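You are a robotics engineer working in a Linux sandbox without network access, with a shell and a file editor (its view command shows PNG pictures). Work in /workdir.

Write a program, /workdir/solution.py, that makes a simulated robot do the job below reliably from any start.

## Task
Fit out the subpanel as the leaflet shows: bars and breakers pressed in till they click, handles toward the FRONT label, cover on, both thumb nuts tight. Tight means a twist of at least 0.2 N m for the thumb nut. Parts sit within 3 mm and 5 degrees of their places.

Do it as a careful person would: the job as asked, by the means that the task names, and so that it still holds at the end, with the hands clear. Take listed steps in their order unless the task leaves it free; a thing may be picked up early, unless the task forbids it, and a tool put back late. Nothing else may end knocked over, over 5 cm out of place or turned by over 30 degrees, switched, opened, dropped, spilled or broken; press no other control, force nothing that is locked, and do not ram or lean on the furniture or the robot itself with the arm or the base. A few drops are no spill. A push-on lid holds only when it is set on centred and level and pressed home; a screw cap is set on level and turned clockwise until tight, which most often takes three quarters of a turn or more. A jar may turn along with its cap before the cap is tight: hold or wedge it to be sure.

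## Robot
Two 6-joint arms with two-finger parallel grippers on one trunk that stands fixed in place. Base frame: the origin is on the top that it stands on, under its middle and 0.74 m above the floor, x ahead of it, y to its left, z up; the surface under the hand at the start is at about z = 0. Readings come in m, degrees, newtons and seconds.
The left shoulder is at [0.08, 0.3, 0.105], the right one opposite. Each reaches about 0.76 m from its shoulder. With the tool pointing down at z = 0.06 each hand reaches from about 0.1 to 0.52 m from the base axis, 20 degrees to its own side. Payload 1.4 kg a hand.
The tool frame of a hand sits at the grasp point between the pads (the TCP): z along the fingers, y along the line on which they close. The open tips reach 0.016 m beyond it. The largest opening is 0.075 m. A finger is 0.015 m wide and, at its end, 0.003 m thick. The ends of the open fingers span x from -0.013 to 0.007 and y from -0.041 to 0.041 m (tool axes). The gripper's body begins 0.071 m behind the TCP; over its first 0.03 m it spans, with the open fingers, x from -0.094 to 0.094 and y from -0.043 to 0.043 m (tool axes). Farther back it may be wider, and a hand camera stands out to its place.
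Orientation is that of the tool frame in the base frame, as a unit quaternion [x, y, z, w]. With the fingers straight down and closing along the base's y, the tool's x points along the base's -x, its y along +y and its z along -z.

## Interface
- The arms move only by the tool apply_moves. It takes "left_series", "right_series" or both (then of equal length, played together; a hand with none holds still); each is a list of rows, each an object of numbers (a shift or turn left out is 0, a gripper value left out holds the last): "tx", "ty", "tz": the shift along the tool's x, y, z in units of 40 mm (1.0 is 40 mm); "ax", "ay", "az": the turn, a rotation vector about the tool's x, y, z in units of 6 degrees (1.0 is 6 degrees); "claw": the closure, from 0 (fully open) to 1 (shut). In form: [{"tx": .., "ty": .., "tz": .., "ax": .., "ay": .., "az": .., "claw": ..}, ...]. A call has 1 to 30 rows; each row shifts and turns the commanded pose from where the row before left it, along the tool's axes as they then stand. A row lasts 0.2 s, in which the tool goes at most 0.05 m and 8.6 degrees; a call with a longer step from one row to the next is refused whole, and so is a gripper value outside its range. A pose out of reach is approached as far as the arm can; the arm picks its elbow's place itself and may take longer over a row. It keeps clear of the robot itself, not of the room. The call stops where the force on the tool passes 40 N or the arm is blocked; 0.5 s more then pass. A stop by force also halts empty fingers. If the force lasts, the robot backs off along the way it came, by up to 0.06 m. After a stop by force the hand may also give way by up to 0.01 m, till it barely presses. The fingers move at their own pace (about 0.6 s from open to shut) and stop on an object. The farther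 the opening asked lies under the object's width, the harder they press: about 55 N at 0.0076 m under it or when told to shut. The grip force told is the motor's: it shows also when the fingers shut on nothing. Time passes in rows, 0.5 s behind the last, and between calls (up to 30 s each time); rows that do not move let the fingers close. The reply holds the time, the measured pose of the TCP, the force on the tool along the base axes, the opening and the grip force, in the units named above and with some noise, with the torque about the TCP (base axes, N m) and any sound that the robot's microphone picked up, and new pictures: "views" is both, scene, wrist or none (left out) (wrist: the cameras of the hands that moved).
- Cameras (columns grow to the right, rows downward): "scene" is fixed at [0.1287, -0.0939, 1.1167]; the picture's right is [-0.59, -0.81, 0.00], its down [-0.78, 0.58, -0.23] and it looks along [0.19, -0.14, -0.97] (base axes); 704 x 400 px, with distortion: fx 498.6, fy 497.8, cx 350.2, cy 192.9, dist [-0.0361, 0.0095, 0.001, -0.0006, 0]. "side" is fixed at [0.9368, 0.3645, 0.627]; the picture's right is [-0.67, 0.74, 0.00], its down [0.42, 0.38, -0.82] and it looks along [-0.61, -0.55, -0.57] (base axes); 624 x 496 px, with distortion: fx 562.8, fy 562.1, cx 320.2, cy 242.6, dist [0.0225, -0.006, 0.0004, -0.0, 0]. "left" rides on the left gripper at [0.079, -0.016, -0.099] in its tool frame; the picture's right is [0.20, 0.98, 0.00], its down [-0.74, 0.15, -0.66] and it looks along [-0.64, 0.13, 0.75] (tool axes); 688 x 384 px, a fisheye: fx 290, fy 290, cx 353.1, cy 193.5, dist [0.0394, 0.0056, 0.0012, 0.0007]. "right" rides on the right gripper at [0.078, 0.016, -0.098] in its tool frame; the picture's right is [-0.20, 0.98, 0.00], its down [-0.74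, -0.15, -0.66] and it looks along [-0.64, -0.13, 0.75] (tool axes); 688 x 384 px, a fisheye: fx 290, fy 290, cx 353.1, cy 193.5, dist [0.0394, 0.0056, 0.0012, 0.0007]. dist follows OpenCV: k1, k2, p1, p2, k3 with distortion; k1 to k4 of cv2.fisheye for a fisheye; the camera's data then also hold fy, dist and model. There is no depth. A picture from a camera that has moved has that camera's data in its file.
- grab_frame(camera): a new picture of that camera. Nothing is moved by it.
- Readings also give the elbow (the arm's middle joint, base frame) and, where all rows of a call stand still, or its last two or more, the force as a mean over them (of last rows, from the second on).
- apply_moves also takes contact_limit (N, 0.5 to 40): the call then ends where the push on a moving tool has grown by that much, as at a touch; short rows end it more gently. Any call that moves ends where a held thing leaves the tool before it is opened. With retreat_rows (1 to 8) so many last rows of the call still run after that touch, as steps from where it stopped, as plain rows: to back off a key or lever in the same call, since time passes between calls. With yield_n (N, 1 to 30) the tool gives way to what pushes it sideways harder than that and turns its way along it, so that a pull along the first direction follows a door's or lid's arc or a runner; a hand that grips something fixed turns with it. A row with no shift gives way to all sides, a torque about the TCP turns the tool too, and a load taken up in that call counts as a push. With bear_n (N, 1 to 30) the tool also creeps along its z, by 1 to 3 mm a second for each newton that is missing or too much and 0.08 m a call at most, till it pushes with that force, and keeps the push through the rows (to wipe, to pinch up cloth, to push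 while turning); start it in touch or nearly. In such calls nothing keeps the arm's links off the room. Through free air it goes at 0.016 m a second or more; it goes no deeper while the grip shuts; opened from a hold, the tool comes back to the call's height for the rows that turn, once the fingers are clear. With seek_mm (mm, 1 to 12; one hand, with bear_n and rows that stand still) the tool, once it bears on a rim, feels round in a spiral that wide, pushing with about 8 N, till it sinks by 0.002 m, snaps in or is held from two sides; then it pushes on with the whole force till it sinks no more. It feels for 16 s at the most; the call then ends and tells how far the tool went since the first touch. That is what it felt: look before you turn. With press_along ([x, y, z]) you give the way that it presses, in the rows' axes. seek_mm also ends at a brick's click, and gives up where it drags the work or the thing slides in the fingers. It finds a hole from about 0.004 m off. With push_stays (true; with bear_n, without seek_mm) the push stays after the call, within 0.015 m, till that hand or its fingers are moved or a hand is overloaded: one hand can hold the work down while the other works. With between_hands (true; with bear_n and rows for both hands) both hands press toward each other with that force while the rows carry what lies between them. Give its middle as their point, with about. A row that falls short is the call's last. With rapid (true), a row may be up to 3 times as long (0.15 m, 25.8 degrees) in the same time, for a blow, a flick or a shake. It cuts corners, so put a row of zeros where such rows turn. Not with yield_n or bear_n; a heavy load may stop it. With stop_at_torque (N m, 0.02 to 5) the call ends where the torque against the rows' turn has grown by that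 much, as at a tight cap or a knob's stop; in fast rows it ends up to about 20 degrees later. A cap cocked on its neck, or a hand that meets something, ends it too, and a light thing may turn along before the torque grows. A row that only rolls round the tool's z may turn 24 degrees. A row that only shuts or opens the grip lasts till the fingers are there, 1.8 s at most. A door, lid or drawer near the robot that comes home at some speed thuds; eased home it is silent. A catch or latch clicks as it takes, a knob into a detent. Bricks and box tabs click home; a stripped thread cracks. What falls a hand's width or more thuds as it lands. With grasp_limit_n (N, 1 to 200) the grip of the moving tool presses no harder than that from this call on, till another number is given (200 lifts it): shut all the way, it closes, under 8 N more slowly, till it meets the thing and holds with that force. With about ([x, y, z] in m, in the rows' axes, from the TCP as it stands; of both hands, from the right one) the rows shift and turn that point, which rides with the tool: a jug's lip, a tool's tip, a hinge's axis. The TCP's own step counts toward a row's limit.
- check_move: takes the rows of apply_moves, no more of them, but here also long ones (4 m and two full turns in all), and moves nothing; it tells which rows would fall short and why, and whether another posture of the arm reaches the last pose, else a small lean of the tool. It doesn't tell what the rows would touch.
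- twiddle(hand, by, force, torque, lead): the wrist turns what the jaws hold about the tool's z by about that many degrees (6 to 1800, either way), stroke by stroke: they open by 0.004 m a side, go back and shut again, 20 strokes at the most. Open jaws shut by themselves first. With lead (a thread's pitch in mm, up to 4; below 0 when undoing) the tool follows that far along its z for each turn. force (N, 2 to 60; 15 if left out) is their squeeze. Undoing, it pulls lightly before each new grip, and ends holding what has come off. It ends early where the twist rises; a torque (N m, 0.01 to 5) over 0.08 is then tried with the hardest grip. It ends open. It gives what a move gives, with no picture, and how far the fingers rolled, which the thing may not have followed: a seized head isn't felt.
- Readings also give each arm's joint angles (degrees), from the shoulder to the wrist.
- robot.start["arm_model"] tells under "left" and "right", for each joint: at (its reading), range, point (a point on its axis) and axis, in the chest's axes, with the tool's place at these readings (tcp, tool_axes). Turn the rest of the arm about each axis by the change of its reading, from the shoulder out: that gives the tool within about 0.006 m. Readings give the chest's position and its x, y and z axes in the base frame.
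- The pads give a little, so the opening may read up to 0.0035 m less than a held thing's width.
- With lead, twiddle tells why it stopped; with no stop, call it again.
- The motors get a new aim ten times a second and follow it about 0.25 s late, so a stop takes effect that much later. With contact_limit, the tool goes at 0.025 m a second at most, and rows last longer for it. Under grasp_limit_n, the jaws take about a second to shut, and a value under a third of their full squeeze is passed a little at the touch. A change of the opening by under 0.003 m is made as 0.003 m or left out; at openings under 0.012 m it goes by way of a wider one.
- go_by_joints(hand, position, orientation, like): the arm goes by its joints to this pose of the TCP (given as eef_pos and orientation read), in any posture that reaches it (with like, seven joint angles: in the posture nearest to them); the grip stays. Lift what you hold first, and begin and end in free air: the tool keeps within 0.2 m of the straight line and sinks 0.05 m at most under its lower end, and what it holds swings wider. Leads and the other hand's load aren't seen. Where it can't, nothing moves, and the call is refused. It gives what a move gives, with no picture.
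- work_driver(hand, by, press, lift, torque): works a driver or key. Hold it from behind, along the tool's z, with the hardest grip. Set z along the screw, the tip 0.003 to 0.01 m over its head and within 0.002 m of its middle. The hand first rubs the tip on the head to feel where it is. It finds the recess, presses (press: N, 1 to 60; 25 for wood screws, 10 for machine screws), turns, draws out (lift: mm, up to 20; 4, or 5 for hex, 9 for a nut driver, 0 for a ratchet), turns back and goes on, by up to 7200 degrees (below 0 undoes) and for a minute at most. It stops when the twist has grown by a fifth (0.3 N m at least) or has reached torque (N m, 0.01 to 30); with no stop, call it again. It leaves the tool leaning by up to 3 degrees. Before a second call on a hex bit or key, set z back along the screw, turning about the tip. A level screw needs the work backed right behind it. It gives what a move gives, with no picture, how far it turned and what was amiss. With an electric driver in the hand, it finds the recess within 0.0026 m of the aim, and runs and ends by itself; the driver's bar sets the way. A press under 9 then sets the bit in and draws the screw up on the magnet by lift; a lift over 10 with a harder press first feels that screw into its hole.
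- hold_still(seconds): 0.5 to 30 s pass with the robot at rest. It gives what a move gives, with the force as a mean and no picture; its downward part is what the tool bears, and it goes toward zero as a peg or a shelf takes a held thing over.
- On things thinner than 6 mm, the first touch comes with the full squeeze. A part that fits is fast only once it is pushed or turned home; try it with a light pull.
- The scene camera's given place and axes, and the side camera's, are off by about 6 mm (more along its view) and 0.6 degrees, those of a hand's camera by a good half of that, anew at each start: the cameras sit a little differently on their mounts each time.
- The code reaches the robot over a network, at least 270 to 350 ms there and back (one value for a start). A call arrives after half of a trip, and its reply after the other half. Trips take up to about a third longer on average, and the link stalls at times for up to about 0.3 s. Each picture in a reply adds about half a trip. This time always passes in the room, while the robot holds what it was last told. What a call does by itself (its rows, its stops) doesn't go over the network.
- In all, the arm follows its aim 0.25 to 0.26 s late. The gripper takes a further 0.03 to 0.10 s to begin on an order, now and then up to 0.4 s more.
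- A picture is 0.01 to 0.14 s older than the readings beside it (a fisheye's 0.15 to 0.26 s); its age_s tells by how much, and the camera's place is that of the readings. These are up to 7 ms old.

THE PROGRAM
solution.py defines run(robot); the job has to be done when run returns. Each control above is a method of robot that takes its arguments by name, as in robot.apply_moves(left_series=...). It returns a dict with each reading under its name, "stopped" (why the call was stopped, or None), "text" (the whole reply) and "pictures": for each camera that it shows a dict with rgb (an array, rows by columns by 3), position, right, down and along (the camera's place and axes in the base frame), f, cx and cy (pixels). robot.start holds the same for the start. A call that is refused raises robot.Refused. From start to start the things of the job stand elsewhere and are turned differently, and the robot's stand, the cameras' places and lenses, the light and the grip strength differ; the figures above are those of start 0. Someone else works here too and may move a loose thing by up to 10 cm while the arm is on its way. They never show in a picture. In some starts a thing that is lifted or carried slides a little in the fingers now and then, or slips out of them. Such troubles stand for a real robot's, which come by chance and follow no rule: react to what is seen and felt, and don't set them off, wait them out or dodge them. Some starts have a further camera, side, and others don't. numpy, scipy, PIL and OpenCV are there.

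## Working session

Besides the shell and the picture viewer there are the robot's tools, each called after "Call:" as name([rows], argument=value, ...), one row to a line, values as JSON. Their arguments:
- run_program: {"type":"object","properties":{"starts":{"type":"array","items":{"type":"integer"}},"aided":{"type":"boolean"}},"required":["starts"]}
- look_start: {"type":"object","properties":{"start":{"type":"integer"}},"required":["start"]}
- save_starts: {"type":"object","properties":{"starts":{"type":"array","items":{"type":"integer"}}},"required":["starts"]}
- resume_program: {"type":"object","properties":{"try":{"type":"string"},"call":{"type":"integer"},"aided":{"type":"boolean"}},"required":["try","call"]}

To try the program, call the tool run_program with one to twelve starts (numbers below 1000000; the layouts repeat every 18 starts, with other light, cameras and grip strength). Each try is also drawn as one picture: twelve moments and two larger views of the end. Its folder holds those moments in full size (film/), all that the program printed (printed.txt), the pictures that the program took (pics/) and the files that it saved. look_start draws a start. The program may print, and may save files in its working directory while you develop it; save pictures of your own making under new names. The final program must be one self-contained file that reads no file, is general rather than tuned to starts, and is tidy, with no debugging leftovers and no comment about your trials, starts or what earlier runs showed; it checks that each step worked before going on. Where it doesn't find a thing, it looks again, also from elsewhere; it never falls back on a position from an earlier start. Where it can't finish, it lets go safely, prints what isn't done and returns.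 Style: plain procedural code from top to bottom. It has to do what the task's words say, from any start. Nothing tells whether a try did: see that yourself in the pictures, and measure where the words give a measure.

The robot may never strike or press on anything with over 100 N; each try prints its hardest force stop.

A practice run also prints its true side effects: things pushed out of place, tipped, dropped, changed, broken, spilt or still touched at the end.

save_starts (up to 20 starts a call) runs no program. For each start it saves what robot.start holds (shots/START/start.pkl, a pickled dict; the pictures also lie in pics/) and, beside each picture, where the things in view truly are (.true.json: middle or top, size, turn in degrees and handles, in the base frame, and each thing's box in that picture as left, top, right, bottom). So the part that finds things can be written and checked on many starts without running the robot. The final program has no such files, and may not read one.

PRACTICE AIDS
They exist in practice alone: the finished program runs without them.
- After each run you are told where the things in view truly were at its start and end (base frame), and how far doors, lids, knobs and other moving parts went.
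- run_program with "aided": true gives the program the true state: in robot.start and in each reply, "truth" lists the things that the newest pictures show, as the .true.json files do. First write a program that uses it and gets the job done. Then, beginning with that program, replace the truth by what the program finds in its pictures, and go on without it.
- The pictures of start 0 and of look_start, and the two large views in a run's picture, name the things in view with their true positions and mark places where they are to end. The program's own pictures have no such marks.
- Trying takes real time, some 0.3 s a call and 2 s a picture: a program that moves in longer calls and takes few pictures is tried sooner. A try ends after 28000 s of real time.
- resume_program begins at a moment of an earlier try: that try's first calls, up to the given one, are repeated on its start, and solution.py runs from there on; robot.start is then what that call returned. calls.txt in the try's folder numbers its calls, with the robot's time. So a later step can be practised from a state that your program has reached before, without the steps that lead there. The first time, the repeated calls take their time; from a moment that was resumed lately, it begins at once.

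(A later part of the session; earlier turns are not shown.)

Call:
run_program(starts=[72,73,74,75,76,77,78,87])

```text
start 72: the program ran to its end; ended at 2888 s after 1070 calls; force stops 0; side effects: none; picture: runs/032_start72/film.png
truly, at the start (base frame, m): subpanel enclosure middle [0.296, -0.202, 0.033], turned -91.0 degrees; panel cover middle [0.497, -0.205, 0.01], turned -91.0 degrees; brass ground bar middle [0.475, 0.025, 0.008], turned -100.0 degrees; silver neutral bar middle [0.452, -0.455, 0.008], turned -91.0 degrees; green double breaker middle [0.382, -0.442, 0.033], turned -79.0 degrees; red twenty amp breaker middle [0.292, 0.017, 0.012], turned -106.0 degrees; red twenty amp breaker middle [0.265, -0.4, 0.033], turned -90.0 degrees; blue fifteen amp breaker middle [0.162, 0.014, 0.033], turned -103.0 degrees; yellow twenty five amp breaker middle [0.398, 0.004, 0.033], turned -93.0 degrees; blue fifteen amp breaker middle [0.277, -0.454, 0.012], turned -112.0 degrees; blue fifteen amp breaker middle [0.283, 0.158, 0.012], turned 73.0 degrees; red twenty amp breaker middle [0.38, 0.052, 0.033], turned -90.0 degrees; yellow twenty five amp breaker middle [0.188, -0.499, 0.033], turned -102.0 degrees; red twenty amp breaker middle [0.435, 0.167, 0.012], turned 139.0 degrees; blue fifteen amp breaker middle [0.399, -0.538, 0.033], turned -76.0 degrees; thumb nut middle [0.543, 0.07, 0.008], turned -67.0 degrees
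truly, at the end (base frame, m): subpanel enclosure middle [0.296, -0.202, 0.033], turned -91.0 degrees; panel cover middle [0.297, -0.203, 0.062], turned -91.0 degrees; brass ground bar middle [0.235, -0.171, 0.038], turned -91.0 degrees; silver neutral bar middle [0.357, -0.234, 0.038], turned -91.0 degrees; green double breaker middle [0.3, -0.075, 0.043], turned -92.0 degrees; red twenty amp breaker middle [0.298, -0.139, 0.043], turned -93.0 degrees; red twenty amp breaker middle [0.295, -0.266, 0.043], turned -91.0 degrees; blue fifteen amp breaker middle [0.296, -0.215, 0.043], turned -92.0 degrees; yellow twenty five amp breaker middle [0.294, -0.291, 0.043], turned -92.0 degrees; blue fifteen amp breaker middle [0.297, -0.164, 0.043], turned -92.0 degrees; blue fifteen amp breaker middle [0.293, -0.342, 0.043], turned -91.0 degrees; red twenty amp breaker middle [0.293, -0.316, 0.043], turned -92.0 degrees; yellow twenty five amp breaker middle [0.297, -0.19, 0.043], turned -91.0 degrees; red twenty amp breaker middle [0.299, -0.113, 0.043], turned -93.0 degrees; blue fifteen amp breaker middle [0.295, -0.24, 0.043], turned -91.0 degrees; thumb nut middle [0.236, -0.051, 0.063], turned 71.0 degrees
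Setback: the silver bar did not click in
Setback: the silver bar did not click in
Setback: the silver bar did not click in
Setback: the silver bar did not click in
Setback: a part has slipped out of the fingers
Setback: a part has slipped out of the fingers
Setback: the cover part is not seen where it should be
Setback: a part has slipped out of the fingers
The subpanel is fitted out.

start 73: the program ran to its end; ended at 2168 s after 864 calls; force stops 0; side effects: none; picture: runs/032_start73/film.png
truly, at the start (base frame, m): subpanel enclosure middle [0.245, -0.34, 0.033], turned -90.0 degrees; panel cover middle [0.445, -0.34, 0.01], turned -90.0 degrees; brass ground bar middle [0.393, -0.106, 0.008], turned -69.0 degrees; silver neutral bar middle [0.416, -0.645, 0.008], turned -81.0 degrees; green double breaker middle [0.324, -0.575, 0.033], turned -80.0 degrees; red twenty amp breaker middle [0.216, -0.129, 0.033], turned -84.0 degrees; red twenty amp breaker middle [0.203, -0.545, 0.012], turned -100.0 degrees; blue fifteen amp breaker middle [0.139, -0.072, 0.033], turned -104.0 degrees; yellow twenty five amp breaker middle [0.314, -0.12, 0.012], turned -86.0 degrees; blue fifteen amp breaker middle [0.088, -0.611, 0.033], turned 91.0 degrees; blue fifteen amp breaker middle [0.16, 0.02, 0.033], turned -101.0 degrees; red twenty amp breaker middle [0.311, -0.07, 0.033], turned -94.0 degrees; yellow twenty five amp breaker middle [0.195, -0.654, 0.012], turned -120.0 degrees; red twenty amp breaker middle [0.28, 0.031, 0.033], turned -123.0 degrees; blue fifteen amp breaker middle [0.342, -0.655, 0.033], turned -60.0 degrees; thumb nut middle [0.461, -0.108, 0.008], turned -122.0 degrees
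truly, at the end (base frame, m): subpanel enclosure middle [0.245, -0.34, 0.033], turned -90.0 degrees; panel cover middle [0.246, -0.339, 0.062], turned -90.0 degrees; brass ground bar middle [0.183, -0.31, 0.038], turned 90.0 degrees; silver neutral bar middle [0.307, -0.37, 0.038], turned 90.0 degrees; green double breaker middle [0.245, -0.213, 0.043], turned -90.0 degrees; red twenty amp breaker middle [0.245, -0.251, 0.043], turned -90.0 degrees; red twenty amp breaker middle [0.245, -0.403, 0.043], turned -89.0 degrees; blue fifteen amp breaker middle [0.245, -0.353, 0.043], turned -90.0 degrees; yellow twenty five amp breaker middle [0.245, -0.429, 0.043], turned -89.0 degrees; blue fifteen amp breaker middle [0.245, -0.378, 0.043], turned -90.0 degrees; blue fifteen amp breaker middle [0.245, -0.302, 0.043], turned -90.0 degrees; red twenty amp breaker middle [0.245, -0.276, 0.043], turned -90.0 degrees; yellow twenty five amp breaker middle [0.245, -0.327, 0.043], turned -90.0 degrees; red twenty amp breaker middle [0.245, -0.454, 0.043], turned -90.0 degrees; blue fifteen amp breaker middle [0.245, -0.48, 0.043], turned -91.0 degrees; thumb nut middle [0.309, -0.49, 0.063], turned -148.0 degrees
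Setback: a part has slipped out of the fingers
Setback: a part has slipped out of the fingers
The subpanel is fitted out.

start 74: the program ran to its end; ended at 2636 s after 900 calls; force stops 0; side effects: none; picture: runs/032_start74/film.png
truly, at the start (base frame, m): subpanel enclosure middle [0.247, -0.033, 0.033], turned -92.0 degrees; panel cover middle [0.478, -0.073, 0.01], turned -90.0 degrees; brass ground bar middle [0.483, 0.2, 0.008], turned -86.0 degrees; silver neutral bar middle [0.473, -0.316, 0.008], turned -92.0 degrees; green double breaker middle [0.386, -0.308, 0.033], turned -91.0 degrees; red twenty amp breaker middle [0.289, 0.177, 0.033], turned -83.0 degrees; red twenty amp breaker middle [0.276, -0.247, 0.033], turned -89.0 degrees; blue fifteen amp breaker middle [0.172, 0.215, 0.033], turned -100.0 degrees; yellow twenty five amp breaker middle [0.388, 0.17, 0.033], turned -87.0 degrees; blue fifteen amp breaker middle [0.255, -0.305, 0.033], turned -104.0 degrees; blue fifteen amp breaker middle [0.163, 0.278, 0.033], turned -115.0 degrees; red twenty amp breaker middle [0.394, 0.218, 0.033], turned -83.0 degrees; yellow twenty five amp breaker middle [0.25, -0.374, 0.033], turned -99.0 degrees; red twenty amp breaker middle [0.332, 0.335, 0.012], turned 12.0 degrees; blue fifteen amp breaker middle [0.382, -0.365, 0.033], turned -83.0 degrees; thumb nut middle [0.423, 0.302, 0.008], turned -80.0 degrees
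truly, at the end (base frame, m): subpanel enclosure middle [0.247, -0.033, 0.033], turned -92.0 degrees; panel cover middle [0.248, -0.034, 0.062], turned -92.0 degrees; brass ground bar middle [0.186, -0.002, 0.038], turned 88.0 degrees; silver neutral bar middle [0.308, -0.065, 0.038], turned -92.0 degrees; green double breaker middle [0.251, 0.094, 0.043], turned -92.0 degrees; red twenty amp breaker middle [0.25, 0.056, 0.043], turned -92.0 degrees; red twenty amp breaker middle [0.244, -0.148, 0.043], turned -92.0 degrees; blue fifteen amp breaker middle [0.249, 0.005, 0.043], turned -91.0 degrees; yellow twenty five amp breaker middle [0.245, -0.122, 0.043], turned -91.0 degrees; blue fifteen amp breaker middle [0.243, -0.173, 0.043], turned -93.0 degrees; blue fifteen amp breaker middle [0.247, -0.046, 0.043], turned -92.0 degrees; red twenty amp breaker middle [0.249, 0.03, 0.043], turned -91.0 degrees; yellow twenty five amp breaker middle [0.248, -0.021, 0.043], turned -92.0 degrees; red twenty amp breaker middle [0.246, -0.097, 0.043], turned -91.0 degrees; blue fifteen amp breaker middle [0.246, -0.071, 0.043], turned -92.0 degrees; thumb nut middle [0.188, 0.118, 0.063], turned -49.0 degrees
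Setback: the silver part is not of the colour, or not the way round, that it seemed
Setback: the silver part is not of the colour, or not the way round, that it seemed
Setback: a part has slipped out of the fingers
Setback: the fingers did not get round the part
The subpanel is fitted out.

start 75: the program ran to its end; ended at 4609 s after 1511 calls; force stops 0; side effects: none; picture: runs/032_start75/film.png
truly, at the start (base frame, m): subpanel enclosure middle [0.259, -0.042, 0.033], turned -96.0 degrees; panel cover middle [0.469, -0.029, 0.01], turned -89.0 degrees; brass ground bar middle [0.482, 0.245, 0.008], turned -94.0 degrees; silver neutral bar middle [0.546, -0.267, 0.005], turned 103.0 degrees; green double breaker middle [0.373, -0.283, 0.033], turned -93.0 degrees; red twenty amp breaker middle [0.232, 0.175, 0.033], turned -93.0 degrees; red twenty amp breaker middle [0.241, -0.26, 0.033], turned -100.0 degrees; blue fifteen amp breaker middle [0.265, 0.23, 0.033], turned -98.0 degrees; yellow twenty five amp breaker middle [0.39, 0.176, 0.033], turned -93.0 degrees; blue fifteen amp breaker middle [0.265, -0.305, 0.033], turned -90.0 degrees; blue fifteen amp breaker middle [0.273, 0.283, 0.033], turned -97.0 degrees; red twenty amp breaker middle [0.378, 0.229, 0.033], turned -85.0 degrees; yellow twenty five amp breaker middle [0.251, -0.37, 0.012], turned -1.0 degrees; red twenty amp breaker middle [0.408, 0.322, 0.033], turned -93.0 degrees; blue fifteen amp breaker middle [0.459, -0.389, 0.033], turned -104.0 degrees; thumb nut middle [0.546, 0.183, 0.008], turned -71.0 degrees
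truly, at the end (base frame, m): subpanel enclosure middle [0.259, -0.039, 0.033], turned -97.0 degrees; panel cover middle [0.26, -0.04, 0.062], turned -97.0 degrees; brass ground bar middle [0.201, -0.002, 0.038], turned 83.0 degrees; silver neutral bar middle [0.317, -0.076, 0.038], turned 83.0 degrees; green double breaker middle [0.274, 0.087, 0.043], turned -97.0 degrees; red twenty amp breaker middle [0.246, -0.153, 0.043], turned -97.0 degrees; red twenty amp breaker middle [0.252, -0.102, 0.043], turned -97.0 degrees; blue fifteen amp breaker middle [0.263, -0.001, 0.043], turned -97.0 degrees; yellow twenty five amp breaker middle [0.249, -0.127, 0.043], turned -97.0 degrees; blue fifteen amp breaker middle [0.255, -0.077, 0.043], turned -98.0 degrees; blue fifteen amp breaker middle [0.258, -0.052, 0.043], turned -97.0 degrees; red twenty amp breaker middle [0.266, 0.024, 0.043], turned -95.0 degrees; yellow twenty five amp breaker middle [0.261, -0.026, 0.043], turned -97.0 degrees; red twenty amp breaker middle [0.269, 0.049, 0.043], turned -96.0 degrees; blue fifteen amp breaker middle [0.243, -0.178, 0.043], turned -97.0 degrees; thumb nut middle [0.305, -0.195, 0.063], turned 108.0 degrees
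Setback: the silver part is not seen where it should be
Setback: no part that is due is found within reach
Setback: no part that is due is found within reach
Setback: no part that is due is found within reach
Setback: no part that is due is found within reach
Setback: no part that is due is found within reach
Setback: the silver part is not seen where it should be
Setback: the silver bar did not click in
Setback: a part has slipped out of the fingers
Setback: a nut does not get tight
The subpanel is fitted out.

start 76: the program ran to its end; ended at 1989 s after 740 calls; force stops 0; side effects: none; picture: runs/032_start76/film.png
truly, at the start (base frame, m): subpanel enclosure middle [0.25, -0.283, 0.033], turned -88.0 degrees; panel cover middle [0.445, -0.29, 0.01], turned -90.0 degrees; brass ground bar middle [0.395, -0.038, 0.005], turned -62.0 degrees; silver neutral bar middle [0.513, -0.528, 0.008], turned -108.0 degrees; green double breaker middle [0.352, -0.536, 0.033], turned -97.0 degrees; red twenty amp breaker middle [0.214, -0.072, 0.033], turned -80.0 degrees; red twenty amp breaker middle [0.242, -0.493, 0.033], turned -83.0 degrees; blue fifteen amp breaker middle [0.12, -0.075, 0.033], turned -80.0 degrees; yellow twenty five amp breaker middle [0.317, -0.074, 0.033], turned -89.0 degrees; blue fifteen amp breaker middle [0.122, -0.559, 0.033], turned -97.0 degrees; blue fifteen amp breaker middle [0.173, -0.022, 0.033], turned -92.0 degrees; red twenty amp breaker middle [0.316, -0.027, 0.033], turned -82.0 degrees; yellow twenty five amp breaker middle [0.153, -0.635, 0.033], turned -87.0 degrees; red twenty amp breaker middle [0.272, 0.041, 0.033], turned -108.0 degrees; blue fifteen amp breaker middle [0.26, -0.622, 0.033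], turned -83.0 degrees; thumb nut middle [0.454, 0.004, 0.008], turned -110.0 degrees
truly, at the end (base frame, m): subpanel enclosure middle [0.25, -0.283, 0.033], turned -88.0 degrees; panel cover middle [0.251, -0.284, 0.062], turned -87.0 degrees; brass ground bar middle [0.187, -0.256, 0.038], turned 93.0 degrees; silver neutral bar middle [0.314, -0.31, 0.038], turned -87.0 degrees; green double breaker middle [0.245, -0.156, 0.043], turned -88.0 degrees; red twenty amp breaker middle [0.247, -0.194, 0.043], turned -88.0 degrees; red twenty amp breaker middle [0.255, -0.397, 0.043], turned -88.0 degrees; blue fifteen amp breaker middle [0.251, -0.296, 0.043], turned -87.0 degrees; yellow twenty five amp breaker middle [0.25, -0.27, 0.043], turned -88.0 degrees; blue fifteen amp breaker middle [0.256, -0.423, 0.043], turned -88.0 degrees; blue fifteen amp breaker middle [0.249, -0.245, 0.043], turned -88.0 degrees; red twenty amp breaker middle [0.253, -0.346, 0.043], turned -87.0 degrees; yellow twenty five amp breaker middle [0.254, -0.372, 0.043], turned -87.0 degrees; red twenty amp breaker middle [0.248, -0.22, 0.043], turned -88.0 degrees; blue fifteen amp breaker middle [0.252, -0.321, 0.043], turned -87.0 degrees; thumb nut middle [0.18, -0.136, 0.063], turned 147.0 degrees
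Setback: a part has slipped out of the fingers
Setback: a part has slipped out of the fingers
The subpanel is fitted out.

start 77: the program ran to its end; ended at 1757 s after 669 calls; force stops 0; side effects: none; picture: runs/032_start77/film.png
truly, at the start (base frame, m): subpanel enclosure middle [0.28, -0.284, 0.033], turned -94.0 degrees; panel cover middle [0.495, -0.29, 0.01], turned -90.0 degrees; brass ground bar middle [0.484, 0.005, 0.008], turned -77.0 degrees; silver neutral bar middle [0.476, -0.558, 0.008], turned -73.0 degrees; green double breaker middle [0.401, -0.526, 0.025], turned -102.0 degrees; red twenty amp breaker middle [0.259, -0.074, 0.033], turned -90.0 degrees; red twenty amp breaker middle [0.161, -0.508, 0.033], turned -58.0 degrees; blue fifteen amp breaker middle [0.271, -0.022, 0.033], turned -85.0 degrees; yellow twenty five amp breaker middle [0.366, -0.083, 0.033], turned -90.0 degrees; blue fifteen amp breaker middle [0.274, -0.535, 0.033], turned -104.0 degrees; blue fifteen amp breaker middle [0.166, -0.02, 0.033], turned -64.0 degrees; red twenty amp breaker middle [0.382, -0.036, 0.033], turned -86.0 degrees; yellow twenty five amp breaker middle [0.234, -0.603, 0.033], turned -95.0 degrees; red twenty amp breaker middle [0.351, 0.054, 0.033], turned -113.0 degrees; blue fifteen amp breaker middle [0.391, -0.615, 0.033], turned -88.0 degrees; thumb nut middle [0.436, 0.024, 0.008], turned 48.0 degrees
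truly, at the end (base frame, m): subpanel enclosure middle [0.279, -0.284, 0.033], turned -94.0 degrees; panel cover middle [0.28, -0.283, 0.062], turned -94.0 degrees; brass ground bar middle [0.22, -0.25, 0.038], turned 86.0 degrees; silver neutral bar middle [0.339, -0.318, 0.038], turned 86.0 degrees; green double breaker middle [0.288, -0.157, 0.043], turned -94.0 degrees; red twenty amp breaker middle [0.284, -0.221, 0.043], turned -95.0 degrees; red twenty amp breaker middle [0.272, -0.398, 0.043], turned -93.0 degrees; blue fifteen amp breaker middle [0.282, -0.246, 0.043], turned -94.0 degrees; yellow twenty five amp breaker middle [0.28, -0.271, 0.043], turned -95.0 degrees; blue fifteen amp breaker middle [0.27, -0.424, 0.043], turned -94.0 degrees; blue fifteen amp breaker middle [0.279, -0.297, 0.043], turned -94.0 degrees; red twenty amp breaker middle [0.285, -0.195, 0.043], turned -94.0 degrees; yellow twenty five amp breaker middle [0.273, -0.373, 0.043], turned -94.0 degrees; red twenty amp breaker middle [0.275, -0.347, 0.043], turned -94.0 degrees; blue fifteen amp breaker middle [0.277, -0.322, 0.043], turned -94.0 degrees; thumb nut middle [0.226, -0.13, 0.063], turned -70.0 degrees
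The subpanel is fitted out.

start 78: the program ran to its end; ended at 2291 s after 884 calls; force stops 0; side effects: none; picture: runs/032_start78/film.png
truly, at the start (base frame, m): subpanel enclosure middle [0.238, -0.197, 0.033], turned -91.0 degrees; panel cover middle [0.44, -0.191, 0.01], turned -89.0 degrees; brass ground bar middle [0.408, 0.063, 0.008], turned -95.0 degrees; silver neutral bar middle [0.414, -0.45, 0.008], turned -89.0 degrees; green double breaker middle [0.35, -0.438, 0.033], turned -91.0 degrees; red twenty amp breaker middle [0.231, 0.019, 0.033], turned -89.0 degrees; red twenty amp breaker middle [0.218, -0.4, 0.033], turned -90.0 degrees; blue fifteen amp breaker middle [0.194, 0.084, 0.033], turned -97.0 degrees; yellow twenty five amp breaker middle [0.334, 0.031, 0.033], turned -88.0 degrees; blue fifteen amp breaker middle [0.233, -0.452, 0.033], turned -110.0 degrees; blue fifteen amp breaker middle [0.227, 0.178, 0.033], turned -99.0 degrees; red twenty amp breaker middle [0.31, 0.086, 0.033], turned -95.0 degrees; yellow twenty five amp breaker middle [0.125, -0.468, 0.033], turned -59.0 degrees; red twenty amp breaker middle [0.408, 0.146, 0.033], turned -76.0 degrees; blue fifteen amp breaker middle [0.404, -0.525, 0.033], turned -82.0 degrees; thumb nut middle [0.458, 0.016, 0.008], turned -88.0 degrees
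truly, at the end (base frame, m): subpanel enclosure middle [0.238, -0.197, 0.033], turned -91.0 degrees; panel cover middle [0.237, -0.196, 0.062], turned -92.0 degrees; brass ground bar middle [0.177, -0.166, 0.038], turned -91.0 degrees; silver neutral bar middle [0.299, -0.229, 0.038], turned -91.0 degrees; green double breaker middle [0.241, -0.07, 0.043], turned -91.0 degrees; red twenty amp breaker middle [0.239, -0.134, 0.043], turned -92.0 degrees; red twenty amp breaker middle [0.235, -0.311, 0.043], turned -92.0 degrees; blue fifteen amp breaker middle [0.239, -0.159, 0.043], turned -90.0 degrees; yellow twenty five amp breaker middle [0.238, -0.184, 0.043], turned -92.0 degrees; blue fifteen amp breaker middle [0.234, -0.337, 0.043], turned -92.0 degrees; blue fifteen amp breaker middle [0.237, -0.235, 0.043], turned -92.0 degrees; red twenty amp breaker middle [0.24, -0.108, 0.043], turned -93.0 degrees; yellow twenty five amp breaker middle [0.236, -0.286, 0.043], turned -92.0 degrees; red twenty amp breaker middle [0.236, -0.261, 0.043], turned -91.0 degrees; blue fifteen amp breaker middle [0.237, -0.21, 0.043], turned -91.0 degrees; thumb nut middle [0.298, -0.349, 0.063], turned 124.0 degrees
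Setback: a part has slipped out of the fingers
Setback: a part has slipped out of the fingers
Setback: a part has slipped out of the fingers
The subpanel is fitted out.

start 87: the program ran to its end; ended at 2148 s after 866 calls; force stops 0; side effects: sub cover is still touched; picture: runs/032_start87/film.png
truly, at the start (base frame, m): subpanel enclosure middle [0.207, -0.302, 0.033], turned -90.0 degrees; panel cover middle [0.395, -0.29, 0.01], turned -90.0 degrees; brass ground bar middle [0.364, -0.056, 0.008], turned -81.0 degrees; silver neutral bar middle [0.394, -0.544, 0.008], turned -74.0 degrees; green double breaker middle [0.299, -0.537, 0.033], turned -86.0 degrees; red twenty amp breaker middle [0.141, -0.082, 0.012], turned 82.0 degrees; red twenty amp breaker middle [0.177, -0.514, 0.033], turned -87.0 degrees; blue fifteen amp breaker middle [0.152, -0.019, 0.033], turned -93.0 degrees; yellow twenty five amp breaker middle [0.241, -0.077, 0.033], turned -101.0 degrees; blue fifteen amp breaker middle [0.198, -0.561, 0.033], turned -84.0 degrees; blue fifteen amp breaker middle [0.136, 0.074, 0.033], turned -89.0 degrees; red twenty amp breaker middle [0.264, -0.016, 0.033], turned -95.0 degrees; yellow twenty five amp breaker middle [0.077, -0.51, 0.033], turned -69.0 degrees; red twenty amp breaker middle [0.336, 0.041, 0.033], turned -94.0 degrees; blue fifteen amp breaker middle [0.268, -0.633, 0.012], turned 178.0 degrees; thumb nut middle [0.441, -0.014, 0.008], turned 134.0 degrees
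truly, at the end (base frame, m): subpanel enclosure middle [0.194, -0.301, 0.033], turned -85.0 degrees; panel cover middle [0.194, -0.3, 0.062], turned -85.0 degrees; brass ground bar middle [0.129, -0.276, 0.038], turned -86.0 degrees; silver neutral bar middle [0.258, -0.326, 0.038], turned -85.0 degrees; green double breaker middle [0.183, -0.174, 0.043], turned -85.0 degrees; red twenty amp breaker middle [0.199, -0.364, 0.043], turned -86.0 degrees; red twenty amp breaker middle [0.203, -0.415, 0.043], turned -86.0 degrees; blue fifteen amp breaker middle [0.19, -0.263, 0.043], turned -85.0 degrees; yellow twenty five amp breaker middle [0.192, -0.288, 0.043], turned -85.0 degrees; blue fifteen amp breaker middle [0.205, -0.44, 0.043], turned -86.0 degrees; blue fifteen amp breaker middle [0.195, -0.313, 0.043], turned -86.0 degrees; red twenty amp breaker middle [0.186, -0.212, 0.043], turned -85.0 degrees; yellow twenty five amp breaker middle [0.201, -0.389, 0.043], turned -85.0 degrees; red twenty amp breaker middle [0.188, -0.237, 0.043], turned -86.0 degrees; blue fifteen amp breaker middle [0.197, -0.339, 0.043], turned -85.0 degrees; thumb nut middle [0.269, -0.445, 0.063], turned -36.0 degrees
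Setback: a part has slipped out of the fingers
Setback: a part has slipped out of the fingers
Setback: the nut part is not seen where it should be
Setback: the nut part is not seen where it should be
Setback: the nut part is not seen where it should be
Setback: the nut part is not seen where it should be
Setback: the nut part is not seen where it should be
Setback: the nut part is not seen where it should be
Setback: the nut part is not seen where it should be
Setback: the nut part is not seen where it should be
Setback: the nut part is not seen where it should be
Setback: the nut part is not seen where it should be
Setback: the nut part is not seen where it should be
Setback: the nut part is not seen where it should be
Setback: the nut part is not seen where it should be
Setback: the nut part is not seen where it should be
Setback: the nut part is not seen where it should be
Setback: the nut part is not seen where it should be
Setback: the nut part is not seen where it should be
Setback: the nut part is not seen where it should be
Setback: the nut part is not seen where it should be
Setback: the nut part is not seen where it should be
Setback: the nut part is not seen where it should be
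Setback: the nut part is not seen where it should be
Setback: the nut part is not seen where it should be
Not done: nut
```

```bash
cd /workdir; python dev/tv.py 032 | cut -c1-1900
```

```text
032_start72 |0 SURVEY 60:real 365 |60 si0R/6 >1 !88:silver bar did not click in >1 !107:silver bar did not click in >1 !126:silver bar did not click in >1 !145:silver bar did not click in >1 |167 br0L >t0 |187 br0R >0 LOST brass [182.  89.  98.] !199:a has slipped out of fingers |202 SURVEY 212:real 699 |212 br1L >t4 |230 br4R >t0 |249 br0R LOST brass [150. 122.  29.] !257:a has slipped out of fingers |260 SURVEY 270:real 813 |270 br0R >t0 |287 br0R >t0 |304 br0R >0 |329 ye0R >6 |356 bl0R >7 |384 re0R >9 |411 bl0R >8 |435 ye0R/6 >10 |459 re0L >t0 |479 re0R >11 |506 gr0R >t0 |522 gr0R >2 |550 bl2R >t0 |567 bl0R >12 |591 re2L >t0 |609 re0R >4 |640 bl2R >t2 |656 bl2R >t0 |672 bl0R >5 |701 re2L >t2 |720 re2L >t0 |739 re0R >3 |766 co0R LOST cover [ 490. -207.    0.] !769:cover is not seen |772 SURVEY 775:real 1872 |775 co0R >t0 |792 co0R >13 LOST cover [ 393. -215.  109.] !801:a has slipped out of fingers |804 SURVEY 838:recover cover 6 score 0.98 up [0.0 0.4 0.9] [ 431. -239. 41.] 840:real 2014 |840 co0R/12 >13 |866 nu0R >15 892:tighten |965 nu0L/6 >14 995:tighten !1070:The subpanel is fitted out. END real 2778 cpu 331 t 2888

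032_start73 |0 SURVEY 58:real 292 |58 si0R >1 |87 br0R >0 |115 re0R >3 |143 gr0R LOST green [ 317. -578.   29.] !150:a has slipped out of fingers |153 SURVEY 160:real 502 |160 bl0R LOST blue [155.  23.  27.] !168:a has slipped out of fingers |171 SURVEY 181:real 544 |181 bl0R >8 |206 re0R >4 |233 bl0R >7 |259 bl0R >12 |288 re0R >t0 |305 re0R >11 |333 bl0L >t0 |351 bl0R >5 |387 gr0R >t0 |403 gr0R >2 |433 ye2R >t0 |449 ye0R >10 |480 ye2R >t2 |496 ye2R >t0 |514 ye0R >6 |540 re2R/6 >t2 |556 re2R >t2 |572 re2R >t0 |588 re0R >9 |617 co0R >13 |646 nu0R >15 681:tighten |755 nu0R/6 >14 777:tighten !864:The subpanel is fitted out. END real 2209 cpu 222 t 2167

032_start74 |0 SURVEY 128:real 568 |128 br0L >0 |156 si0R !160:silver is not of colour, or not wa |163 si2R !165:silver is not of colour, or not wa |168 si0R >1 |197 ye0R >10 LOST yellow [ 247. -123.   74.] !211:a has slipped out of fingers |214 SURVEY 256:recover yellow 6 score 1.26 up [0.0 0.2 1.0] [ 246. -123. 48.] 258:real 952 |258 ye0R >6 |286 re0R >11 |312 bl0R >12 |338 bl0R >8 |365 re0L >3 |395 re0L >4 |425 bl0L/6 >5 |451 gr0R >t0 |470 gr0L >2 |501 bl0R >t0 |521 bl0R >7 |549 ye0R >t0 |566 ye0R >10 |594 re2L >t2 |613 re2R !621:fingers did not get round |624 re2R >t0 |643 re0R >9 |667 co0R >13 |690 nu0R >15 716:tighten |787 nu0L >14 814:tighten !900:The subpanel is fitted out. END real 2471 cpu 342 t 2636

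032_start75 |0 SURVEY 125:real 490 |125 br0L >0 |156 si1R LOST silver [ 550. -262.    5.] !163:silver is not seen |166 SURVEY 193:real 667 LOST silver [658. 151.  17.] !193:no that is due is found within rea |193 SURVEY 235:recover silver 6 score 0.24 up [-0.2 0.3 0.9] [613. -9. 40.] 248:recover silver 6 score 0.55 up [-0.1 0.3 0.9] [610. -42. 36.] 251:real 893 LOST silver [619. -43.  31.] !251:no that is due is found within rea |251 SURVEY 271:real 981 LOST silver [659. 151.  17.] !271:no that is due is found within rea |271 SURVEY 323:recover silver 6 score 0.27 up [-0.1 -0.5 -0.8] [608. -14. 38.] 337:recover silver 6 score 0.54 up [-0.1 -0.5 -0.8] [607. -7. 41.] 340:real 1229 LOST silver [611.  -9.  52.] !340:no that is due is found within rea |340 SURVEY 353:real 1280 LOST silver [691. -60.   0.] !353:no that is due is found within rea |353 SURVEY 388:recover silver 1 score 0.85 up [-0.1 0.6 0.8] [659. -13. 31.] 400:recover silver 6 score 0.54 up [-0.0 -0.4 -0.9] [602. -41. 35.] 412:real 1491 |412 nu0L >t0 MAKESHIFT |430 si2L/18 LOST silver [644. 151.  14.] !439:silver is not seen |442 SURVEY 490:recover silver 6 score 0.37 up [0.1 0.7 -0.7] [647. -24. 39.] 504:recover silver 6 score 0.56 up [-0.2 0.6 0.7] [643. -47. 36.] 568:recover silver 6 score 0.32 up [-0.1 0.1 1.0] [261. 130. 29.] 578:recover silver 6 score 0.48 up [-0.0 -0.1 1.0] [288. 126. 41.] 606:real 2001 |606 si1R >t4 |623 si4R >t0 |639 si0R >1 !674:silver bar did not click in >1 |694 re0R >9 |724 bl0R >12 |750 bl0R >8 |773 re0L >3 |808 re0L >4 |839 bl0L >5 |866 re0R >t0 |885 re0R >11 |919 gr0R >t0 |935 gr0L >2 |965 ye0L >t0 |981 ye0R >10 |1007 bl0R >t0 |1023 bl0R >7 |1049 ye2R >t2 |1065 ye2R >t0 |1081 ye0R >6 |1104 co0R >13 |1134 nu0R >15 1170:tighten |1236 nu0R LOST nut [ 434. -327.   26.] !1246:a has slipped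 out of fingers |1249 SURVEY 1256:real 3396 |1256 nu0R >14 1282:tighten !1468:a nut does not 

032_start76 |0 SURVEY 46:real 274 |46 si0R/12 >1 |72 br1R >t1 |89 br1L >t4 |109 br4R >t0 |128 br0R >0 |160 bl0R >12 |190 re0R >3 |217 re0R >11 |245 ye0R >10 |270 re0R >4 LOST red [320. -40. 108.] !279:a has slipped out of fingers |282 SURVEY 292:real 792 |292 bl0R >5 |316 bl0R >8 |341 ye0R LOST yellow [319. -69.  27.] !348:a has slipped out of fingers |351 SURVEY 372:recover yellow 6 score 1.72 up [0.0 -0.0 1.0] [318. -70. 33.] 375:real 994 |375 ye0L >t0 |392 ye0R >6 |419 re0R >9 |442 gr0R >2 |466 bl0R >7 |490 re0R >4 |517 co0R >13 |540 nu0R >15 563:tighten |632 nu0R >14 655:tighten !740:The subpanel is fitted out. END real 2041 cpu 201 t 1989

032_start77 |0 SURVEY 55:real 307 |55 br0R >0 |83 si0R >1 |112 re0R >3 |136 bl0R >12 |167 re0R >4 |194 re0R >11 |217 bl0R >5 |242 ye0R >10 |268 ye0R >6 |295 bl0R >7 |324 bl0R >8 |350 re0R >t0 |366 re0R >9 |393 gr2R >t0 |409 gr0R >2 |438 co0R >13 |464 nu0R >14 489:tighten |556 nu0R >t0 |574 nu0R >15 594:tighten !669:The subpanel is fitted out. END real 1896 cpu 171 t 1757

032_start78 |0 SURVEY 69:real 377 |69 br0R >0 |99 si0R/6 >1 |124 re0R >4 |148 bl0R >5 |181 ye0R >6 |210 gr0R >2 |247 bl0R >12 LOST blue [ 233. -331.   60.] !270:a has slipped out of fingers |273 SURVEY 302:recover blue 6 score 1.22 up [0.0 0.0 1.0] [ 234. -332. 44.] 304:real 894 |304 bl0R >7 |335 bl0R >8 344:thud LOST blue [ 264. -380.  106.] !344:a has slipped out of fingers |347 SURVEY 356:real 1005 |356 re0R >11 |386 re0R/6 >3 |412 ye0R >t0 |428 ye0R >10 |466 re0L >t0 |485 re0R >9 |519 bl0L >t0 |538 bl0R >8 |574 bl2R >t2 |590 bl2R >t0 LOST blue [ 339. -455.   15.] !601:a has slipped out of fingers |604 SURVEY 611:real 1557 |611 bl0R >12 |647 co0R >13 |676 nu0R >15 709:tighten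 |781 nu0R >14 814:tighten !884:The subpanel is fitted out. END real 2333 cpu 293 t 2291

032_start87 |0 SURVEY 69:real 356 |69 si0R >1 |93 br0L/6 >0 |125 bl0R >12 |155 re0R >11 |178 ye0R >10 |201 re0R >3 |224 bl0R >5 |251 ye0R >6 |275 re0R >t0 |291 re0R >4 |314 gr0R >t0 |330 gr0R >2 |358 bl0R >t0 |374 bl0R LOST blue [220.  39.  28.] !381:a has slipped out of fingers |384 SURVEY 394:real 1059 |394 bl0R >7 |422 re2R >t2 |438 re2R >t2 |454 re2R >t0 |470 re0R >9 |496 bl2R >t2 |512 bl2R >t0 |528 bl0R >8 |552 co0R/6 >13 LOST cover [ 368. -293.  133.] !561:a has slipped out of fingers |564 SURVEY 568:real 1457 |568 co0R/6 >13 |594 nu0R >15 615:tighten |685 nu0R >t0 |702 nu0R >14 724:tighten !728:nut is not seen !735:nut is not seen !741:nut is not seen !747:nut is not seen !753:nut is not seen !759:nut is not seen !765:nut is not seen !771:nut is not seen !777:nut is not seen !783:nut is not seen !789:nut is not seen !795:nut is not seen !801:nut is not seen !807:nut is not seen !813:nut is not seen !819:nut is not seen !825:nut is not seen !831:nut is not seen !837:nut is not seen !843:nut is not seen !849:nut is not seen !855:nut is not seen !861:nut is not seen !866:Not done: nut END real 2385 cpu 248 t 2147
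```

```bash
cd /workdir && python dev/tv.py 032:87 552-616,700-742 | cut -c1-200
```

```text
[552] look blu 0.92/0.9/513 enc 0.81/1.1/5666
[552] off [0.3 0.6 -0.3 0.7 0 0.8]
[552] == cover st0 [ 389 -290] right g0/6 cost 1.1 real 1431 cpu 198 t 1392
[554] look cov 0.78/0.9/1012
[556] look cov 0.81/0.5/1172
[557] down [-0.8 0.5 -1 6.2 -0.3 -0.1]
[558] width 0.0126
[560] look cov 0.35/2.9/988 BAD
[560] goal 13 in hand [0.5 0 0.5 0 0.2 0.0]
[561] >> stopped in row 5 (right hand): the held thing left the tool; the commanded pose is now the measured one
[561] LOST cover [ 368. -293. 133.]
[561] PRINT Setback: a part has slipped out of the fingers
[561] == draw back
[564] == survey ['cover']
[568] found cover cover 0 0 [ 396 -290] su 0.92 sc 1.25
[568] surveyed missing [] real 1457
[568] == cover st0 [ 396 -290] right g2/6 cost 1.7 real 1457 cpu 200 t 1428
[570] look cov 0.86/1.1/1080
[572] look cov 0.94/0.6/1120
[573] down [0.4 -0.6 -1.9 -6.1 0.1 0.0]
[574] width 0.0128
[576] look cov 0.47/2.2/845
[576] goal 13 in hand [-0.9 -0.5 2.5 -3.7 -0.2 0.2]
[578] look cov 0.71/4.7/947 enc 0.90/1.6/3509
[580] look cov 0.76/0.6/943 enc 0.86/0.7/3251
[580] off [3.1 -1.5 -0.9 -0.2 -0.8 0.3]
[583] look cov 0.76/0.3/960 enc 0.87/1.0/3342
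[583] off [-0.8 0.7 1 -0.3 0.1 -0.1]
[585] look cov 0.75/0.9/950 enc 0.79/1.0/2874
[585] off [-0.4 -1.2 0 0.2 0.1 0.2]
[588] look cov 0.81/0.9/942 enc 0.80/0.6/2885
[588] off [-0.1 0.3 1.8 0.1 0.1 0.1]
[590] bear [0 0 -3] F [-1 0.2 3.7] off [-0.6 0.2 -0.3 0.1 0 -0.1]
[590] off [-0.6 0.2 -0.3 0.1 0 -0.1]
[594] look cov 0.89/0.5/778 enc 0.87/1.5/2975
[594] off [-1.1 -0.4 0.4 -0.1 0.1 0]
[594] == nut st0 [437 -13] right g0/0 cost 0 real 1517 cpu 206 t 1487
[597] look nut 0.89/2.1/146
[599] look nut 0.86/1.2/157
[600] down [-0.3 1 0 -0.1 -0.1 -0.1]
[601] width 0.0248
[603] look nut 0.93/1.1/111
[603] goal 15 in hand [0 0.1 0.4 0.5 -2.1 0.0]
[605] look nut 0.84/1.5/116 enc 0.90/1.3/1242
[607] look nut 0.87/0.7/122 enc 0.83/0.8/1469
[607] off [0.8 -0.2 0.3 -0.2 -0.1 -0.1]
[609] look nut 0.90/0.4/123 enc 0.83/0.9/1623
[609] off [0.8 -0.1 0.4 -0.1 0 0]
[611] bear [0 0 -4] F [-1 2.4 1.5] off [0.7 0.1 -0.5 0.1 -0.2 -0.1]
[611] off [0.3 0.7 6 0.2 0 -0.1]
[612] bear [0 0 -5] F [1.9 -2.1 5.9] off [0.2 -0.1 -1.9 0.1 -0.4 -0.1]
[613] bear [0 0 3] F [2.2 1.3 -9.4] off [-0.4 0.1 -4.7 0.1 -0.1 -0.2]
[613] off [-0.1 0.3 -0.7 0.2 -0.1 -120.2]
[613] off [-0.1 0.3 5.8 0.2 -0.1 -120.2]
[615] == tighten
[702] look nut 0.82/1.3/136
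[702] == nut st0 [ 387 -470] right g0/0 cost 0.2 real 1869 cpu 219 t 1835
[704] look nut 0.85/1.2/130
[706] look nut 0.88/0.6/161
[707] down [-0.8 1 2.7 -0.2 0.1 -0.3]
[708] width 0.0242
[710] look nut 0.73/0.7/106
[710] goal 14 in hand [0.3 0 -1.9 0.5 -0.8 0.1]
[712] look nut 0.85/0.7/139 enc 0.76/1.1/1496
[714] look nut 0.85/0.4/139 enc 0.70/0.6/1097
[714] off [-0.3 -0.8 -0.6 -0.2 -0.4 0.3]
[716] look nut 0.85/0.8/137 enc 0.65/1.4/954
[716] off [-0.5 -0.1 1.2 0.4 0.1 0.0]
[718] bear [0 0 -4] F [-0.4 -0.3 1.6] off [0.6 -0.2 -0.6 -0.2 -0.3 0]
[718] off [0.6 0.1 5.9 0 -0.4 0]
[719] >> right hand out of reach approached as far as the arm can: row 15 (row 15: the arm would meet the robot's body; short by 0.006 m and 7 degrees
[719] bear [0 0 -5] F [6.3 5.6 1.1] off [27.1 4.6 0.7 -15.6 -13.2 -171.8]
[722] bear [0 0 3] F [8.5 5.7 0.2] off [27.1 4.8 -3.2 -15.6 -13.2 -169.8]
[722] off [4.8 -27.1 0.8 14.3 2.6 68.7]
[722] off [4.8 -27.1 7.3 14.3 2.6 68.7]
[723] >> right hand out of reach approached as far as the arm can: row 10 (row 10: joint 6 at its end (1 is at the shoulder); short by 0.003 m and 6 d
[724] == tighten
[727] look nut 0.09/2.8/215 BAD
[728] look nut 0.10/3.0/214 BAD
[728] PRINT Setback: the nut part is not seen where it should be
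[728] == draw back
[729] >> right hand out of reach approached as far as the arm can: row 2 (row 2: the arm would meet the robot's body; short by 0.014 m and 4 degrees)
[734] look nut 0.01/0.7/193 BAD enc 0.81/4.4/3640
[735] look nut 0.00/1.0/193 BAD enc 0.91/1.0/3475
[735] PRINT Setback: the nut part is not seen where it should be
[735] == draw back
[740] look nut 0.01/0.5/170 BAD enc 0.90/0.8/3320
[741] look nut 0.00/0.4/172 BAD enc 0.90/0.7/3319
[741] PRINT Setback: the nut part is not seen where it should be
[741] == draw back
```

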